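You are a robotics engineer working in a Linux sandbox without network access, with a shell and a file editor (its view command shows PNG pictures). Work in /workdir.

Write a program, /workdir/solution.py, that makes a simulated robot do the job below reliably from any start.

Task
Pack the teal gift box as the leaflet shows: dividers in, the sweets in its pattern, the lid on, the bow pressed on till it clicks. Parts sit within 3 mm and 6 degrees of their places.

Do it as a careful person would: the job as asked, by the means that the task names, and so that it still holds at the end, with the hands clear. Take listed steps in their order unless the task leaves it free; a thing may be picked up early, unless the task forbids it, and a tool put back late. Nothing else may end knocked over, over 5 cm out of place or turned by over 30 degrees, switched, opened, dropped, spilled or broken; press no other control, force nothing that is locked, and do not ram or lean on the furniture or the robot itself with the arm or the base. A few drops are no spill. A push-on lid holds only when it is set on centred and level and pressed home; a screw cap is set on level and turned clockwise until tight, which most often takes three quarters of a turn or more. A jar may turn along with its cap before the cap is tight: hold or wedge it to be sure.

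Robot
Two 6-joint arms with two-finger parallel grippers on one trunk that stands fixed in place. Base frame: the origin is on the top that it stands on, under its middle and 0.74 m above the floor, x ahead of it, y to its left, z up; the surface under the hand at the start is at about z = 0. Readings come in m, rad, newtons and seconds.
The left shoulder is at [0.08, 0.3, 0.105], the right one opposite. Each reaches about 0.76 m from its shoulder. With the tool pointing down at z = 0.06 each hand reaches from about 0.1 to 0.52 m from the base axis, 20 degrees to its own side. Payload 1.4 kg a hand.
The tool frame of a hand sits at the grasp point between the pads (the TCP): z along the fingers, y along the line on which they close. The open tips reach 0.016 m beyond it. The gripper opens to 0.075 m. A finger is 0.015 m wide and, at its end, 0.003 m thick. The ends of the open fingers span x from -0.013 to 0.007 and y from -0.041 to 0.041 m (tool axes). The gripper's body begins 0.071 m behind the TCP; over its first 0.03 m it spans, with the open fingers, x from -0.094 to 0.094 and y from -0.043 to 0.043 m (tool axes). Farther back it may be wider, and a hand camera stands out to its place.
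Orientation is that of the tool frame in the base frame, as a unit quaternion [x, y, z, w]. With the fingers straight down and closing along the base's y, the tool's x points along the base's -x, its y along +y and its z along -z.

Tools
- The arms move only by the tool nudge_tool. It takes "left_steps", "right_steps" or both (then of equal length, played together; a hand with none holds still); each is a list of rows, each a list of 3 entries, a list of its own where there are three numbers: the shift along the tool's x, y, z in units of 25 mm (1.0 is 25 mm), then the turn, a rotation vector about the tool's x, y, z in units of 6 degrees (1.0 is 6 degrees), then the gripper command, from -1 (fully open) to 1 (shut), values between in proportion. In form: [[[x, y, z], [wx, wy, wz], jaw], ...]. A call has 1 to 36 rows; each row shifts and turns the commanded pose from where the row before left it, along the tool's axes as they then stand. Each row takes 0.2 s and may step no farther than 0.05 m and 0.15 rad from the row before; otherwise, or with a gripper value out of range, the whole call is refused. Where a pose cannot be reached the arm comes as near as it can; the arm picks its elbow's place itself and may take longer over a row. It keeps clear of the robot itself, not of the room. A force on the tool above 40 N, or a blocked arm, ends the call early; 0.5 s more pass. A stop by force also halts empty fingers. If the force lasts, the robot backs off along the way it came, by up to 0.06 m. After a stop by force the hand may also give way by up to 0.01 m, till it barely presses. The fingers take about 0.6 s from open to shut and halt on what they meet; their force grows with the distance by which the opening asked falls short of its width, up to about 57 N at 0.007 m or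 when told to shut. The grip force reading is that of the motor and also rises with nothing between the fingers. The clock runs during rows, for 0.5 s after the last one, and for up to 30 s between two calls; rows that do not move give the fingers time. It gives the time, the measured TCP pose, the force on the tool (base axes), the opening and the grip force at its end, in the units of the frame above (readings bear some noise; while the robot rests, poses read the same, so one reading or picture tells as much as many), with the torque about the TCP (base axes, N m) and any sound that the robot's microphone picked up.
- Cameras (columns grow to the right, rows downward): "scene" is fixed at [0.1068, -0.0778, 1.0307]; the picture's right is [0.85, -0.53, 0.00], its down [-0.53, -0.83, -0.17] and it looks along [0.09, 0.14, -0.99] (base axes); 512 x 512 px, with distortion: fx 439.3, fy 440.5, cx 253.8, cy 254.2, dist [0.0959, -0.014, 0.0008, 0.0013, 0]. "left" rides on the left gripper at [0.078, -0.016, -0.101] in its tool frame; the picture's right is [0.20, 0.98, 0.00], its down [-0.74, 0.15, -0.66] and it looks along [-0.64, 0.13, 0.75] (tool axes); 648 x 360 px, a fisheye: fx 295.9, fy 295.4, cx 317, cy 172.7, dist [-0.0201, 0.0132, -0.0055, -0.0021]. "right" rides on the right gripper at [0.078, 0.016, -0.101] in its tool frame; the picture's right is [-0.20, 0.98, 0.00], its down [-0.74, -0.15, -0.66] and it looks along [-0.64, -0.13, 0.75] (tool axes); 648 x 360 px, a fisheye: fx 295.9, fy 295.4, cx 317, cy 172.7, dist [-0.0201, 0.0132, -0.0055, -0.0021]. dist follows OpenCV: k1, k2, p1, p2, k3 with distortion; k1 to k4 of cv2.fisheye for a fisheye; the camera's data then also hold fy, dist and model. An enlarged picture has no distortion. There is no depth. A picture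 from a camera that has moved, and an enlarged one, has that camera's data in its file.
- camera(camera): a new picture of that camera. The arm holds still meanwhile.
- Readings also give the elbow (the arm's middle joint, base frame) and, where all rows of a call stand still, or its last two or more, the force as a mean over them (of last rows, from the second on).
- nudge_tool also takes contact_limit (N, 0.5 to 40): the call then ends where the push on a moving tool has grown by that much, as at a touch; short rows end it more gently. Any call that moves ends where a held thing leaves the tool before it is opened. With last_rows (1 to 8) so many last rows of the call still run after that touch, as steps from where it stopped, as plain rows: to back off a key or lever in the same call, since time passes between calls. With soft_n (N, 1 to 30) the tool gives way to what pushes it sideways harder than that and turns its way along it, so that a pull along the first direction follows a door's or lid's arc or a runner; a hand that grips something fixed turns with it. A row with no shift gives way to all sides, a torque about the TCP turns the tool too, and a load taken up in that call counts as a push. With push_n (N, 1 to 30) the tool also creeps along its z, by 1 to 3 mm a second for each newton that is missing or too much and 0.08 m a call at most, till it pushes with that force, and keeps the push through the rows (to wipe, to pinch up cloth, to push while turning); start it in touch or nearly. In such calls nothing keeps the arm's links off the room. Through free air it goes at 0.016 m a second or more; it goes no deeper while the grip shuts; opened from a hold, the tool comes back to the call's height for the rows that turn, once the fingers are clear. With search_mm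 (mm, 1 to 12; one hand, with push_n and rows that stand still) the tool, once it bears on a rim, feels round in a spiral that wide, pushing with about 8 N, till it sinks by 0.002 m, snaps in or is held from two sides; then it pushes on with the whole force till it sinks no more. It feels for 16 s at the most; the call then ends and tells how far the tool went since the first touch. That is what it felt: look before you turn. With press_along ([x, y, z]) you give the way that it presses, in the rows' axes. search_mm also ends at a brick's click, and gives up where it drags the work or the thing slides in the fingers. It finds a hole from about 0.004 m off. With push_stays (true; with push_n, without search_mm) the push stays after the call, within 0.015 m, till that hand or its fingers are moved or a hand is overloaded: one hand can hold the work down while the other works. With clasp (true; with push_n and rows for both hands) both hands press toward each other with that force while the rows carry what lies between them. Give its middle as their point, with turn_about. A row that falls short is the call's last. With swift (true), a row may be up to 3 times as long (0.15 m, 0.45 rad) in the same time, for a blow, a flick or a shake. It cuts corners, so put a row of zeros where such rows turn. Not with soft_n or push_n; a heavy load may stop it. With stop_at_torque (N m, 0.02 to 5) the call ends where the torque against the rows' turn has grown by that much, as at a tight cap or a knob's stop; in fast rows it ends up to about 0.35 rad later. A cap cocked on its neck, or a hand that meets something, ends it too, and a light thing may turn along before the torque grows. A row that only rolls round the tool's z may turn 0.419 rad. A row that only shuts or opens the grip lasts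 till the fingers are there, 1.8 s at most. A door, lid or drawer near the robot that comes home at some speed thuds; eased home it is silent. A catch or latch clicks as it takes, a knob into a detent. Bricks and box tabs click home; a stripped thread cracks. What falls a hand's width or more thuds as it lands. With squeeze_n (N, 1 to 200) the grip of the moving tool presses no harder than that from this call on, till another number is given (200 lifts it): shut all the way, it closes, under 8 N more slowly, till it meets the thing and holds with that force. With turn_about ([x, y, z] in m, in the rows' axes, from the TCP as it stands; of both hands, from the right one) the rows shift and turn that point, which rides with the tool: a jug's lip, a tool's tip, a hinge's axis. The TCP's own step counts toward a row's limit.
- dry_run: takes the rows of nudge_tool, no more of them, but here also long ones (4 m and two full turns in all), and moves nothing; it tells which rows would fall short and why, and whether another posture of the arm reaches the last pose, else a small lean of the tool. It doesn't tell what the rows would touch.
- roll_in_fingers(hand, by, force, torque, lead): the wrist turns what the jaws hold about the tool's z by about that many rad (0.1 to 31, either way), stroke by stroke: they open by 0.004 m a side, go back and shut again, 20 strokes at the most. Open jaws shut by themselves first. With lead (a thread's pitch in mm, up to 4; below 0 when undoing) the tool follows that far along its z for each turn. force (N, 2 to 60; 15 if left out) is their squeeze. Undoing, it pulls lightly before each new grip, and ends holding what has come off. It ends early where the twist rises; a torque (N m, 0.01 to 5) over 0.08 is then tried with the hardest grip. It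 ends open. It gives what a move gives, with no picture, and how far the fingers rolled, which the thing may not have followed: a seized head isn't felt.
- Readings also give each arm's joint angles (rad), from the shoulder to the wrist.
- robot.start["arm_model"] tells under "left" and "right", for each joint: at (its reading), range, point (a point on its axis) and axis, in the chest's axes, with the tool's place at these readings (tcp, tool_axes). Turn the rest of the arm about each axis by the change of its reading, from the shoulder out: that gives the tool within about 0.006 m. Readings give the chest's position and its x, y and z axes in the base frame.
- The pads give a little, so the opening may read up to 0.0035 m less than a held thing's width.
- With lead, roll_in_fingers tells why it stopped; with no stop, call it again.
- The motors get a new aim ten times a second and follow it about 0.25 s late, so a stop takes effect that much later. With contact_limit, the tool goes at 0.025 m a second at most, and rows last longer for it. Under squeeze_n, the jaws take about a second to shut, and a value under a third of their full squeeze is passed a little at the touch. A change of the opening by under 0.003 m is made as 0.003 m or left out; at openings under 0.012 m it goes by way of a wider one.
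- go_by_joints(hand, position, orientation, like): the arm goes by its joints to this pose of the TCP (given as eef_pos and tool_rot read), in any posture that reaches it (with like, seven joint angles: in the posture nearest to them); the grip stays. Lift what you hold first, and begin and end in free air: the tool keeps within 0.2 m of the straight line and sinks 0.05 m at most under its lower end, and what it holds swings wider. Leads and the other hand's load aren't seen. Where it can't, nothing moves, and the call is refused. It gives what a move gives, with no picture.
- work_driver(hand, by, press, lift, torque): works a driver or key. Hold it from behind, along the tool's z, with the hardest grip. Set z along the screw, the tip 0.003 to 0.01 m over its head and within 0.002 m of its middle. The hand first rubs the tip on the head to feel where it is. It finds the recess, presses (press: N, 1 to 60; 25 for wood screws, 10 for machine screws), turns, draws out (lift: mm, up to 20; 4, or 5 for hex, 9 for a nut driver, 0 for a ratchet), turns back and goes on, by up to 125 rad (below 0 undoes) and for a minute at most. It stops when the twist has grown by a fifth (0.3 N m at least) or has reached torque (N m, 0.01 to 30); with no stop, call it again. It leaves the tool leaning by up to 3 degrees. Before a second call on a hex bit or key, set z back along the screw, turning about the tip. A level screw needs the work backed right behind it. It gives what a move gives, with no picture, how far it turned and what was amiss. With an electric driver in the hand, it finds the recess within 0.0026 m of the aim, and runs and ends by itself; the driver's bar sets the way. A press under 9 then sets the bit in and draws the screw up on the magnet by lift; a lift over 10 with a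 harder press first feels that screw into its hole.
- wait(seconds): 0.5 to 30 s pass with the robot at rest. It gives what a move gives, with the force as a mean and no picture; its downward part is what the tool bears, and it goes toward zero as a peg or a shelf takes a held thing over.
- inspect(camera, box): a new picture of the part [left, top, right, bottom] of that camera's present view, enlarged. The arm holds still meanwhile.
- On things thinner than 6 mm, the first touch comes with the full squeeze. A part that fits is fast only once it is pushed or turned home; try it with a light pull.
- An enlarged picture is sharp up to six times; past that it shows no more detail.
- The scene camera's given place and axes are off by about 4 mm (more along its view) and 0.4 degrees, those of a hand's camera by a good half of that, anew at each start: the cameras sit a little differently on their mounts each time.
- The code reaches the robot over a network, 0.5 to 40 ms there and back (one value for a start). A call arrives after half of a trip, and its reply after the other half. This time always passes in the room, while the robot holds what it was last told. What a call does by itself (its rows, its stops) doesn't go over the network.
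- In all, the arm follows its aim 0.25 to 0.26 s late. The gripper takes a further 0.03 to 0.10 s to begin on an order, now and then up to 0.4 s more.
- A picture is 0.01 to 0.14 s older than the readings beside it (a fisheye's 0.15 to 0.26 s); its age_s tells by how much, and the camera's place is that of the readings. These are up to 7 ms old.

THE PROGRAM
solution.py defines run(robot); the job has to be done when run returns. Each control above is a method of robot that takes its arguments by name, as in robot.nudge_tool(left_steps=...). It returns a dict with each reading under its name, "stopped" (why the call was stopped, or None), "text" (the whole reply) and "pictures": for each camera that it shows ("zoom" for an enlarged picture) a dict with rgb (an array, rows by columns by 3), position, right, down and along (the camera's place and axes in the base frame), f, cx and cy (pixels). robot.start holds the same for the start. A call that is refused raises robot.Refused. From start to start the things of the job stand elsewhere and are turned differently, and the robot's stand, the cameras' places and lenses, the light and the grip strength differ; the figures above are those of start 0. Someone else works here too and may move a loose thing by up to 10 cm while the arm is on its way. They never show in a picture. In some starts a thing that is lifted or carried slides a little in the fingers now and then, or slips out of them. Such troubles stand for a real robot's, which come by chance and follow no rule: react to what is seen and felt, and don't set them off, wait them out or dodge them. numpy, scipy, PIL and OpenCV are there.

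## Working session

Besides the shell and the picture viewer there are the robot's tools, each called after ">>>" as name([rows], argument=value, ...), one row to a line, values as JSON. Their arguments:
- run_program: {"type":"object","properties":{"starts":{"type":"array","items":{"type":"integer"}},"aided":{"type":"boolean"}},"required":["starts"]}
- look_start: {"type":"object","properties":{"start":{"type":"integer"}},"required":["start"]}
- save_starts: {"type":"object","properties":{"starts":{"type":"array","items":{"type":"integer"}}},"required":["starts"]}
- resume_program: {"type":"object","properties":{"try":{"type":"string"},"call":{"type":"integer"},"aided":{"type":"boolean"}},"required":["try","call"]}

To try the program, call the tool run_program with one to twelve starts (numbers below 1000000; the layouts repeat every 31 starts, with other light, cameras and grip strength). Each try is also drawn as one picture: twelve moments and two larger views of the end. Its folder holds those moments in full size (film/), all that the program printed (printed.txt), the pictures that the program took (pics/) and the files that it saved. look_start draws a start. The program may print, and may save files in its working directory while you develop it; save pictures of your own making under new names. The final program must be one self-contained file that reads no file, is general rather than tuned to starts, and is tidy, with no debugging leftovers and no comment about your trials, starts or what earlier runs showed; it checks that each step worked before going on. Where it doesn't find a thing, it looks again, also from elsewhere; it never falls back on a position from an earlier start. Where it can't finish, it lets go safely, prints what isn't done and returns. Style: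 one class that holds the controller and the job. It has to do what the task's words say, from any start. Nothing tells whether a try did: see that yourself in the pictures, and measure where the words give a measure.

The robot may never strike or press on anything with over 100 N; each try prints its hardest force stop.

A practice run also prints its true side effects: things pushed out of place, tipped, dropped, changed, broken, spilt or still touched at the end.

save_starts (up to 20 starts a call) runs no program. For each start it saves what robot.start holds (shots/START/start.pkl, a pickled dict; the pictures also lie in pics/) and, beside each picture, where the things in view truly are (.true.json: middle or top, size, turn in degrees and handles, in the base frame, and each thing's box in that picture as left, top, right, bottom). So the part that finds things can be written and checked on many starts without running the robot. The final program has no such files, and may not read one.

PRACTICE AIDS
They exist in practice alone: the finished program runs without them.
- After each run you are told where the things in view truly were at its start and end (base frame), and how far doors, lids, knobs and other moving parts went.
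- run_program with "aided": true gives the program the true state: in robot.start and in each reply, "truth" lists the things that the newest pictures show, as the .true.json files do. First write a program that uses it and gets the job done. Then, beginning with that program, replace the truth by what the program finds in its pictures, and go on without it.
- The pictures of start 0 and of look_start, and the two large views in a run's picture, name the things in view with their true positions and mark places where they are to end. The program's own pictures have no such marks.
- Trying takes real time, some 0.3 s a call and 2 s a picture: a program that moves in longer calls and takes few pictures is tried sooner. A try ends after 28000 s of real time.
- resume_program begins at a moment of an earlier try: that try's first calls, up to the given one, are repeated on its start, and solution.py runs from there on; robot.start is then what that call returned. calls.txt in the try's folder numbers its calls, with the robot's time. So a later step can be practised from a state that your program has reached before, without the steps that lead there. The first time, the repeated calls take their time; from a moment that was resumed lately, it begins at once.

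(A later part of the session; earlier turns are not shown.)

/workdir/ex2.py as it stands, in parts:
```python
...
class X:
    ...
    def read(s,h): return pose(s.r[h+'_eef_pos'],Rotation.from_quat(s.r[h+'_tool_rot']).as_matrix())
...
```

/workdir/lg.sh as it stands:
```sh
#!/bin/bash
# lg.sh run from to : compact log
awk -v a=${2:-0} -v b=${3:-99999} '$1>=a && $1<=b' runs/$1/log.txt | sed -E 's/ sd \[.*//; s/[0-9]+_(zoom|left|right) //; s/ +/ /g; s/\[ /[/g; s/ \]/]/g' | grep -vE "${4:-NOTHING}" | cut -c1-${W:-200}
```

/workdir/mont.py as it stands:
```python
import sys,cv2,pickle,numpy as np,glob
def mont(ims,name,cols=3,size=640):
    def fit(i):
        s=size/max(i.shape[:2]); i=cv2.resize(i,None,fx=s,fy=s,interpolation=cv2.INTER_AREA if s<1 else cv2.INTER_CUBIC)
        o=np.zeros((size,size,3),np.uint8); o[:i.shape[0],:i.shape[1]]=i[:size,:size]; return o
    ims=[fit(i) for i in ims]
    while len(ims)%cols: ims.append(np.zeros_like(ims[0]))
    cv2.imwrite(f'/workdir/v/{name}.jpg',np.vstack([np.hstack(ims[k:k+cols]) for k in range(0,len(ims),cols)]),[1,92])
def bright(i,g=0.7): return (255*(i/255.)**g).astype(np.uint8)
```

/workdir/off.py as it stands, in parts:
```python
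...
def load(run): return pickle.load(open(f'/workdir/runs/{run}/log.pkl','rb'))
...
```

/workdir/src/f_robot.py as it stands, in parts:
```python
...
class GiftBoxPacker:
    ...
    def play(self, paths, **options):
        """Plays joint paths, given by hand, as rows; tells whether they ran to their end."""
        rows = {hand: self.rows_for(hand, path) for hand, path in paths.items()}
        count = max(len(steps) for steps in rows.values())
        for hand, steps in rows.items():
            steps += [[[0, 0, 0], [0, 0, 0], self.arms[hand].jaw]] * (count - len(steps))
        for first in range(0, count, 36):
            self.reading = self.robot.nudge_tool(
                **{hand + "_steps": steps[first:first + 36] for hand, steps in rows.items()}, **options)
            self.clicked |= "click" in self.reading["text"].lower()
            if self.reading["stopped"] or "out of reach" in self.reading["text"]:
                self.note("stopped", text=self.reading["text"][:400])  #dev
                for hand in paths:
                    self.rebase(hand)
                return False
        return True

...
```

>>> run_program(starts=[38,46], aided=true)

```text
start 38: the program ran to its end; ended at 324 s after 145 calls; force stops 0; side effects: none; picture: runs/017_start38/film.png
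truly, at the start (base frame, m): teal gift box middle [0.228, 0.124, 0.013], turned 77.0 degrees; long divider middle [0.184, 0.367, 0.017], turned -87.0 degrees; long divider middle [0.219, 0.369, 0.017], turned -87.0 degrees; short divider middle [0.253, 0.371, 0.017], turned -87.0 degrees; short divider middle [0.288, 0.373, 0.017], turned -87.0 degrees; short divider middle [0.323, 0.375, 0.017], turned -87.0 degrees; chocolate sweet middle [0.239, -0.107, 0.019], turned -91.0 degrees; chocolate sweet middle [0.238, -0.167, 0.019], turned -54.0 degrees; chocolate sweet middle [0.237, -0.227, 0.019], turned -17.0 degrees; chocolate sweet middle [0.236, -0.287, 0.019], turned 20.0 degrees; coconut sweet middle [0.299, -0.108, 0.019], turned -54.0 degrees; coconut sweet middle [0.298, -0.168, 0.019], turned -17.0 degrees; coconut sweet middle [0.297, -0.228, 0.019], turned 20.0 degrees; coconut sweet middle [0.296, -0.288, 0.019], turned 57.0 degrees; pink sweet middle [0.359, -0.109, 0.019], turned -17.0 degrees; pink sweet middle [0.358, -0.169, 0.019], turned 20.0 degrees
truly, at the end (base frame, m): teal gift box middle [0.228, 0.124, 0.013], turned 77.0 degrees; long divider middle [0.184, 0.367, 0.017], turned -86.0 degrees; long divider middle [0.25, 0.119, 0.014], turned 77.0 degrees; short divider middle [0.253, 0.371, 0.017], turned -86.0 degrees; short divider middle [0.288, 0.373, 0.017], turned -86.0 degrees; short divider middle [0.323, 0.375, 0.017], turned -86.0 degrees; chocolate sweet middle [0.239, -0.107, 0.019], turned -91.0 degrees; chocolate sweet middle [0.238, -0.167, 0.019], turned -54.0 degrees; chocolate sweet middle [0.237, -0.227, 0.019], turned -17.0 degrees; chocolate sweet middle [0.236, -0.287, 0.019], turned 20.0 degrees; coconut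 sweet middle [0.299, -0.108, 0.019], turned -54.0 degrees; coconut sweet middle [0.298, -0.168, 0.019], turned -17.0 degrees; coconut sweet middle [0.297, -0.228, 0.019], turned 20.0 degrees; coconut sweet middle [0.296, -0.288, 0.019], turned 57.0 degrees; pink sweet middle [0.359, -0.109, 0.019], turned -17.0 degrees; pink sweet middle [0.358, -0.169, 0.019], turned 20.0 degrees
(places)} of the {kind.name} parts could not be placed")
<run_path>.Unfinished: 1 of the long parts could not be placed

real 395 s cpu 14

start 46: the program ran to its end; ended at 1121 s after 567 calls; force stops 0; side effects: none; picture: runs/017_start46/film.png
truly, at the start (base frame, m): teal gift box middle [0.252, 0.186, 0.013], turned 88.0 degrees; long divider middle [0.143, 0.427, 0.017], turned -77.0 degrees; long divider middle [0.177, 0.434, 0.017], turned -77.0 degrees; short divider middle [0.211, 0.442, 0.017], turned -77.0 degrees; short divider middle [0.246, 0.45, 0.017], turned -77.0 degrees; short divider middle [0.28, 0.457, 0.017], turned -77.0 degrees; chocolate sweet middle [0.168, 0.02, 0.019], turned -89.0 degrees; chocolate sweet middle [0.168, -0.04, 0.019], turned -52.0 degrees; chocolate sweet middle [0.169, -0.1, 0.019], turned -15.0 degrees; chocolate sweet middle [0.17, -0.16, 0.019], turned 22.0 degrees; coconut sweet middle [0.228, 0.02, 0.019], turned -52.0 degrees; coconut sweet middle [0.228, -0.04, 0.019], turned -15.0 degrees; coconut sweet middle [0.229, -0.1, 0.019], turned 22.0 degrees; coconut sweet middle [0.23, -0.16, 0.019], turned 59.0 degrees; pink sweet middle [0.288, 0.021, 0.019], turned -15.0 degrees; pink sweet middle [0.288, -0.039, 0.019], turned 22.0 degrees
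truly, at the end (base frame, m): teal gift box middle [0.252, 0.185, 0.013], turned 88.0 degrees; long divider middle [0.276, 0.185, 0.014], turned 88.0 degrees; long divider middle [0.229, 0.186, 0.014], turned 88.0 degrees; short divider middle [0.252, 0.185, 0.014], turned 178.0 degrees; short divider middle [0.254, 0.232, 0.014], turned 178.0 degrees; short divider middle [0.251, 0.138, 0.014], turned 178.0 degrees; chocolate sweet middle [0.301, 0.253, 0.02], turned -32.0 degrees; chocolate sweet middle [0.296, 0.115, 0.02], turned 7.0 degrees; chocolate sweet middle [0.208, 0.255, 0.02], turned 133.0 degrees; chocolate sweet middle [0.204, 0.117, 0.02], turned -41.0 degrees; coconut sweet middle [0.25, 0.114, 0.02], turned -17.0 degrees; coconut sweet middle [0.3, 0.208, 0.02], turned 9.0 degrees; coconut sweet middle [0.27, -0.172, 0.02], turned -22.0 degrees; coconut sweet middle [0.254, 0.255, 0.02], turned 27.0 degrees; pink sweet middle [0.288, 0.021, 0.019], turned -15.0 degrees; pink sweet middle [0.288, -0.039, 0.019], turned 22.0 degrees
aces)} of the {kind.name} parts could not be placed")
<run_path>.Unfinished: 1 of the coconut parts could not be placed

real 1343 s cpu 64
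```

```bash
cd /workdir && W=170 ./lg.sh 017_start38 36 999 'fit teal' | head -50; echo; W=150 ./lg.sh 017_start46 36 999 'fit|settle|held|search|grip|down' | sed -E 's/grasp=.*source/source/'
```

```text
36 t92 search name=long looks=1 found=[[180.0, 365.0], [215.0, 368.0]]
36 t92 plan kind=long hand=left cost=0.417 grasp=[-35. 0. 22.8] [0. 180. 0.] source=[215.1 367.5 8.] [0. 0. 93.5] index=0
38 t100 fit gold share 0.88 n 73 d [3.8 0.2 0.4] [-0. 0. 0.]
40 t103 fit gold share 0.98 n 131 d [0.2 0.4 0.5] [0.3 -0.1 -0.1]
40 t103 settle miss=[-1.3 0.1 1.2 0.1 0.2 0.1] error=1.886
42 t106 fit gold share 0.98 n 129 d [0.4 0.4 0.2] [0. -0. 0.1]
42 t106 settle miss=[1. 0.8 -0.6 0.2 -0.2 -0.2] error=1.906
43 t108 down miss=[0.3 0.1 0.1] part=[214.2 370.9 8.] [0. 0. 93.4] F=[4.2, 2.4, 0.9]
44 t109 grip opening=1.9 F=55.7 held=[-0.1 0. 0.] [0. -0.2 0.]
49 t126 fit gold share 0.97 n 72 d [-0. -0. 0.1] [-0.3 -0. 0.]
52 t129 fit gold share 0.97 n 72 d [0. 0. 0.1] [-0.1 -0.3 -0.]
52 t129 settle miss=[-0.5 0.4 0.7 0.1 0.1 -0.] error=1.05
55 t132 fit gold share 0.97 n 72 d [0. 0. -0.] [-0. -0.1 -0.]
55 t132 settle miss=[-0.2 -1.2 -1.5 -0. -0. -0.1] error=1.602
58 t135 fit gold share 0.97 n 72 d [0.1 0. 0.] [-0. -0.2 -0.]
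58 t135 settle miss=[-0.7 1.5 1.3 0.1 -0.2 0.2] error=2.351
61 t138 fit gold share 0.97 n 72 d [-0. 0. -0.] [-0. -0. -0.]
61 t138 settle miss=[0.1 0.4 -0.9 0. 0. -0.1] error=0.79
61 t138 held held=[-35.2 0. 22.6] [0. 179.4 0.6] opening=1.9
62 t141 down miss=[0.8 -0.1 0.2] F=[-0.1, -0.3, 1.0]
67 t148 fit gold share 0.88 n 114 d [-0.5 0.5 0.6] [-0.7 0.4 0.]
67 t148 check miss=[0.4 0.1 0.7] tilt=0.126 est [0.4 -23.4 5.7] true [0.1 -22.6 14.]
67 t148 search name=long looks=1 found=[[180.0, 365.0]]
67 t148 plan kind=long hand=left cost=1.433 grasp=[-35. 0. 22.8] [0. 180. 0.] source=[179.9 365. 8.] [0. 0. 93.6] index=0
70 t162 fit gold share 0.98 n 137 d [4.3 1.4 0.5] [0.1 0. 0.1]
71 t163 stopped text=t: 163.1
71 t163 failed fetched=None
71 t163 search name=long looks=0 found=[]
80 t174 search name=long looks=1 found=[[179.0, 365.0]]
80 t174 plan kind=long hand=left cost=1.862 grasp=[-35. 0. 22.8] [0. 180. 0.] source=[178.8 365.5 8.] [0. 0. -86.5] index=0
83 t190 fit gold share 0.97 n 147 d [-4.6 0.2 0.6] [-0.7 0.2 -0.2]
84 t191 stopped text=t: 191.0
84 t191 failed fetched=None
84 t191 search name=long looks=0 found=[]
93 t204 search name=long looks=1 found=[[178.0, 365.0]]
93 t204 plan kind=long hand=left cost=3.796 grasp=[-37.7 0. 22.6] [0. 170. 0.] source=[178.3 365.5 8.] [0. 0. 93.6] index=0
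96 t218 fit gold share 0.96 n 145 d [2.4 -1.1 0.4] [-0.2 0. -0.1]
97 t219 stopped text=t: 218.7
97 t219 failed fetched=None
97 t219 search name=long looks=0 found=[]
106 t230 search name=long looks=1 found=[[178.0, 366.0]]
106 t230 plan kind=long hand=left cost=5.862 grasp=[-35. 0. 22.8] [0. 180. 0.] source=[178.5 365.5 8.] [0. 0. -86.4] index=0
109 t245 fit gold share 0.96 n 145 d [-4.1 0.3 0.4] [-0.6 0.2 -0.2]
110 t247 stopped text=t: 246.8
110 t247 failed fetched=None
110 t247 search name=long looks=0 found=[]
119 t260 search name=long looks=1 found=[[178.0, 365.0]]
119 t260 plan kind=long hand=left cost=6.029 grasp=[-40.1 0. 21.9] [0. 161. 0.] source=[178.2 365.5 8.] [0. 0. 93.7] index=0
121 t272 stopped text=t: 271.6
121 t272 failed fetched=None

36 t88 plan kind=long hand=left cost=0.57 source=[151.4 420.3 8.] [0. 0. 102.3] index=0
37 t93 stopped text=t: 92.9
37 t93 failed fetched=None
46 t104 plan kind=long hand=left cost=0.234 source=[185.6 428.7 8.] [0. 0. 102.7] index=0
75 t162 check miss=[0.9 0.8 -0.6] tilt=0.253 est [0.9 -22.7 4.4] true [0.8 -24. 14.]
75 t162 plan kind=long hand=left cost=3.242 source=[151.3 421.1 8.] [0. 0. 102.5] index=0
101 t217 check miss=[-0.5 0.5 0.6] tilt=0.367 est [-0.5 24. 5.6] true [-0.8 23. 14.]
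101 t217 plan kind=short hand=left cost=0.164 source=[219.8 436.4 8.] [0. 0. 102.4] index=0
129 t271 check miss=[0.2 1.5 -0.9] tilt=0.592 est [-1.5 0.2 4.1] true [0. 0. 14.]
129 t271 plan kind=short hand=left cost=0.151 source=[253.8 444.3 8.] [0. 0. 102.7] index=0
153 t314 check miss=[-1.1 -0.5 0.3] tilt=0.106 est [-46.5 -1.1 5.3] true [-46. 0.4 14.]
153 t314 plan kind=short hand=left cost=0.192 source=[287.9 452.3 8.] [0. 0. 102.5] index=0
179 t360 plan kind=chocolate hand=left cost=0.031 source=[173. 14.5 4.] [0. 0. -60.] index=0
205 t400 plan kind=chocolate hand=left cost=0.075 source=[207. 411.5 4.] [0. 0. 30.] index=0
207 t407 failed fetched=None
215 t415 plan kind=chocolate hand=left cost=0.079 source=[296.1 389.9 4.] [0. 0. 30.] index=0
218 t427 failed fetched=None
226 t435 plan kind=chocolate hand=left cost=0.083 source=[173.5 -45.5 4.] [0. 0. -60.] index=0
257 t487 plan kind=chocolate hand=left cost=0.25 source=[263. 380.5 4.] [0. 0. 30.] index=0
259 t495 failed fetched=None
267 t502 plan kind=chocolate hand=left cost=0.667 source=[174. -105. 4.] [0. 0. -60.] index=0
305 t571 plan kind=chocolate hand=right cost=0.364 source=[174. -165. 4.] [0. 0. 90.] index=0
345 t649 plan kind=coconut hand=left cost=0.036 source=[231.5 16.5 4.] [0. 0. -60.] index=0
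355 t682 stopped text=t: 682.0
357 t685 failed fetched=None
366 t696 plan kind=coconut hand=left cost=0.291 source=[231.7 -43.5 4.] [0. 0. -30.] index=0
394 t747 check miss=[-0.2 0.3 0.2] tilt=0.001 est [-23.7 47.3 5.2] true [-23.6 46.2 20.]
394 t747 plan kind=coconut hand=left cost=0.293 source=[233.3 -103.8 4.] [0. 0. -60.] index=0
402 t769 stopped text=t: 769.0
402 t769 failed fetched=('left', 0)
413 t784 plan kind=coconut hand=left cost=2.654 source=[234.3 -164.2 4.] [0. 0. -60.] index=0
438 t836 check miss=[1.2 -0.2 0.5] tilt=0.001 est [-69.3 -0.2 5.5] true [-69. -1.4 20.]
438 t836 plan kind=coconut hand=right cost=1.306 source=[231.5 19. 4.] [0. 0. 60.] index=0
463 t893 failed fetched=('right', 0)
476 t913 plan kind=coconut hand=left cost=3.791 source=[276. -178.5 4.] [0. 0. -60.] index=0
480 t934 failed fetched=None
489 t946 plan kind=coconut hand=left cost=5.122 source=[232. 20. 4.] [0. 0. -30.] index=0
512 t991 check miss=[0.6 1.2 0.4] tilt=0.002 est [71.1 1.2 5.4] true [71. 0.5 20.]
512 t991 plan kind=coconut hand=right cost=1.527 source=[276. -179. 4.] [0. 0. 30.] index=0
516 t1010 failed fetched=None
525 t1018 plan kind=coconut hand=right cost=3.579 source=[275.9 -176.3 4.] [0. 0. 0.] index=0
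529 t1033 failed fetched=None
537 t1040 plan kind=coconut hand=left cost=4.823 source=[276. -178.5 4.] [-0. -0. -90.] index=0
541 t1060 failed fetched=None
550 t1074 plan kind=coconut hand=right cost=6.579 source=[275.8 -176.3 4.] [0. 0. 60.] index=0
554 t1090 failed fetched=None
563 t1100 plan kind=coconut hand=left cost=7.853 source=[275.6 -176.9 4.] [0. 0. -30.] index=0
567 t1120 failed fetched=None
```

```bash
cd /workdir && sed -i 's/text=self.reading\["text"\]\[:400\]/why=self.reading["stopped"], text=[l for l in self.reading["text"].split("\\n") if ": [" not in l and len(l) > 30]/' src/f_robot.py; cat > t.py <<'E'
exec(open('off.py').read())
for run,ns in (('017_start38',(71,121)),('017_start46',(37,355,402))):
    calls=load(run)[0]
    for n in ns:
        r=calls[n][2];print(n,r['stopped'],[l[:300] for l in r['text'].split('\n') if ': [' not in l and len(l)>30][:3],r['left_eef_pos'],r['left_opening'],len(calls[n][1]['left_steps']))
E
python t.py; W=130 ./lg.sh 017_start46 179 205 'fit teal|plan'; echo;  W=130 ./lg.sh 017_start46 345 402 'fit teal|plan|settle';  W=130 ./lg.sh 017_start46 438 480 'fit teal|plan|settle'
```

```text
71 None ["left hand out of reach, approached as far as the arm can: row 2 (row 2: the arm would meet the robot's body; short by 0.005 m and 0.0 rad)"] [0.1856, 0.3341, 0.0646] 0.0238 13
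121 None ["left hand out of reach, approached as far as the arm can: row 13 (row 13: the arm would meet the robot's body; short by 0.006 m and 0.0 rad)"] [0.184, 0.3234, 0.0831] 0.075 23
37 stopped in row 17 (left hand): the arm was blocked (arm near the robot's body); the commanded pose is now the measured one ["stopped in row 17 (left hand): the arm was blocked (arm near the robot's body); the commanded pose is now the measured one"] [0.1572, 0.3616, 0.0906] 0.075 27
355 stopped in row 4 (left hand): the held thing left the tool; the commanded pose is now the measured one ['stopped in row 4 (left hand): the held thing left the tool; the commanded pose is now the measured one'] [0.2313, 0.0248, 0.0469] 0.0264 8
402 stopped in row 7 (left hand): the held thing left the tool; the commanded pose is now the measured one ['stopped in row 7 (left hand): the held thing left the tool; the commanded pose is now the measured one'] [0.2531, -0.0546, 0.0945] 0.0022 35
179 t360 fit gold share 0.45 n 61 d [-0.5 1.1 -0.4] [0. 0.2 -0.2]
179 t360 search name=chocolate looks=1 found=[[174.0, -165.0], [174.0, -106.0], [174.0, -46.0], [173.0, 14.0], [207.0, 412.0], [17
181 t369 fit rough share 0.69 n 74 d [-1.4 -0.5 2.6] [0.1 -0.2 -0.1]
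183 t372 fit rough share 0.56 n 53 d [-0.2 -0.9 0.] [0.1 -0. 0.]
183 t372 settle miss=[-0.2 -0. -0.1 -0. -0.1 -0.] error=0.206
184 t374 down miss=[-0.8 1.5 -1.3] part=[171.3 15.1 4.3] [0. -0. -60.] F=[1.0, -3.1, 0.3]
185 t376 grip opening=32.4 F=2.6 held=[1.6 0. 1.2] [0. 0.4 0.]
190 t385 fit rough share 0.61 n 41 d [0.6 0.2 0.2] [-0.4 -0.3 0.]
194 t388 fit rough share 0.70 n 46 d [0.2 0.2 -0.2] [-0.2 -0.1 0.1]
194 t388 settle miss=[0.5 -1.4 0.7 0.2 -0.2 -0.] error=1.652
198 t392 fit rough share 0.70 n 46 d [0. 0.1 -0.] [0.2 -0.1 -0.1]
198 t392 settle miss=[-0.3 0.2 0.1 -0.2 0.3 0.1] error=0.383
198 t392 held held=[1. 0.3 28.] [-0.1 -180. -0.6] opening=32.4
199 t394 down miss=[-0.2 1.3 -0.6] F=[1.1, 0.2, -1.1]
205 t400 fit rough share 0.41 n 37 d [-1. 0.8 0.1] [0. 0. 0.]
205 t400 search name=chocolate looks=1 found=[[174.0, -165.0], [174.0, -106.0], [174.0, -46.0], [207.0, 412.0], [178.0, 382.0], [1

345 t649 fit rough share 0.44 n 41 d [-1.3 -0.3 0.2] [-0. -0. -0.]
345 t649 search name=coconut looks=1 found=[[232.0, -103.0], [234.0, -165.0], [232.0, 16.0], [232.0, -44.0]]
350 t672 fit rough share 0.79 n 85 d [1.1 0.2 0.2] [0.1 -0.1 0.]
352 t676 fit rough share 0.65 n 61 d [-0.2 -0.3 0.5] [0.1 0. -0.]
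353 t678 down miss=[-1.3 1.8 -1.1] part=[231.7 15.7 4.1] [0. -0. -60.] F=[0.7, -0.9, 0.2]
354 t680 grip opening=31.1 F=6.6 held=[2.2 0. 1.1] [0. 0.2 0.]
355 t682 stopped text=t: 682.0
357 t685 failed fetched=None
357 t685 search name=coconut looks=0 found=[]
366 t696 search name=coconut looks=1 found=[[234.0, -164.0], [233.0, -104.0], [232.0, -44.0], [232.0, 19.0]]
369 t714 fit rough share 0.66 n 71 d [0. -0.6 0.9] [0.1 -0.2 -0.]
371 t718 fit rough share 0.71 n 67 d [-0.2 0.2 0.1] [0.1 -0.1 -0.]
372 t720 down miss=[-0.7 1.1 -2.6] part=[231.2 -43.8 4.1] [0. -0. -30.] F=[0.7, 0.2, 0.1]
373 t722 grip opening=26.5 F=2.3 held=[1.4 0. 2.4] [0. 0.2 0.]
378 t731 fit rough share 0.35 n 20 d [0. 0.2 0.6] [-0.2 -0.1 0.1]
379 t731 fit rough share 0.45 n 27 d [0.4 -0. 0.6] [-1.3 -2.1 2.]
383 t735 fit rough share 0.84 n 47 d [0. 0. -0.] [0.4 -0.3 1.7]
387 t738 fit rough share 0.81 n 47 d [-0. -0. 0.] [0.4 -0.3 1.1]
387 t738 held held=[1.1 -0. 28.7] [5.6 177.8 1.] opening=26.5
388 t741 down miss=[-0.4 -0.2 -0.6] F=[-3.4, 0.9, -0.9]
394 t747 fit rough share 0.62 n 58 d [-0. -0.1 0.] [0. 0. -0.]
394 t747 check miss=[-0.2 0.3 0.2] tilt=0.001 est [-23.7 47.3 5.2] true [-23.6 46.2 20.]
394 t747 search name=coconut looks=1 found=[[234.0, -164.0], [233.0, -104.0], [232.0, 19.0]]
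396 t756 fit rough share 0.65 n 70 d [-0.4 -1.5 1.1] [0. -0.2 -0.]
398 t759 fit rough share 0.81 n 77 d [-0.6 -0.2 0.4] [0.1 -0. -0.]
399 t761 down miss=[0.5 -0.4 -1.4] part=[231.4 -103.7 4.1] [0. -0. -60.] F=[1.5, -2.9, 1.0]
400 t764 grip opening=31.2 F=5.2 held=[-0.1 0. 1.4] [0. 0.2 0.]
402 t769 stopped text=t: 769.0
402 t769 failed fetched=('left', 0)
438 t836 fit rough share 0.57 n 44 d [-0.2 -0.5 0.6] [0. 0. -0.]
438 t836 check miss=[1.2 -0.2 0.5] tilt=0.001 est [-69.3 -0.2 5.5] true [-69. -1.4 20.]
438 t836 search name=coconut looks=1 found=[[232.0, 19.0], [276.0, -180.0]]
443 t860 fit rough share 0.54 n 57 d [1.8 -1. -0.] [0.1 -0.1 -0.]
445 t864 fit rough share 0.58 n 55 d [0.1 -0.2 -0.2] [-0. -0.1 -0.]
446 t866 down miss=[-0.5 -0. -1.1] part=[233.3 19.8 4.] [0. -0. 60.] F=[3.4, 4.6, 1.3]
447 t869 grip opening=31.1 F=6.4 held=[0.2 0. 0.7] [0. 0.4 0.]
452 t876 fit rough share 0.23 n 14 d [2.6 -0.1 2.6] [-0. 0.1 -0.]
453 t876 fit rough share 0.36 n 21 d [7.5 -1.1 -2.1] [4.3 -7.8 0.8]
457 t884 fit rough share 0.42 n 25 d [10.5 -0.9 -7.5] [2.7 -1.2 0.4]
458 t884 fit rough share 0.45 n 26 d [10.6 -0.6 -7.1] [3.9 -2.1 -2.1]
462 t893 fit rough share 0.29 n 17 d [7.6 -0.3 -3.8] [5. -2.4 0.2]
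463 t893 fit rough share 0.39 n 24 d [3.8 1.3 -2.8] [7.7 0.5 0.9]
463 t893 failed fetched=('right', 0)
467 t904 search name=coconut looks=0 found=[]
476 t913 search name=coconut looks=1 found=[[276.0, -178.0], [233.0, 20.0]]
480 t934 fit rough share 0.38 n 39 d [3.2 -3.1 -0.7] [-0.1 0. 0.]
480 t934 failed fetched=None
480 t934 search name=coconut looks=0 found=[]
```

```bash
cd /workdir && ls && wc -l src/*.py
```

```text
Ts.pkl
bowfit.pkl
boxfits.pkl
build.py
bx0.py
dev.py
e1.py
e2.py
e3.py
e4.py
e5.py
e6.py
e7.py
e8.py
e9.py
ed.py
ex2.py
exlib.py
kin.py
lay.py
lg.sh
m1.py
mont.py
off.py
pics
runs
shots
solution.py
src
src_old
start0
t.py
t1.py
t10.py
t11.py
t12.py
t12b.py
t13.py
t14.py
t15.py
t16.py
t17.py
t18.py
t19.py
t2.py
t20.py
t21.py
t22.py
t23.py
t3.py
t4.py
t5.py
t6.py
t7.py
t8.py
t9.py
v
  220 src/a_geom.py
  178 src/b_fit.py
   60 src/c_kin.py
   77 src/d_parts.py
  157 src/e_find.py
  357 src/f_robot.py
  395 src/g_job.py
 1444 total
```

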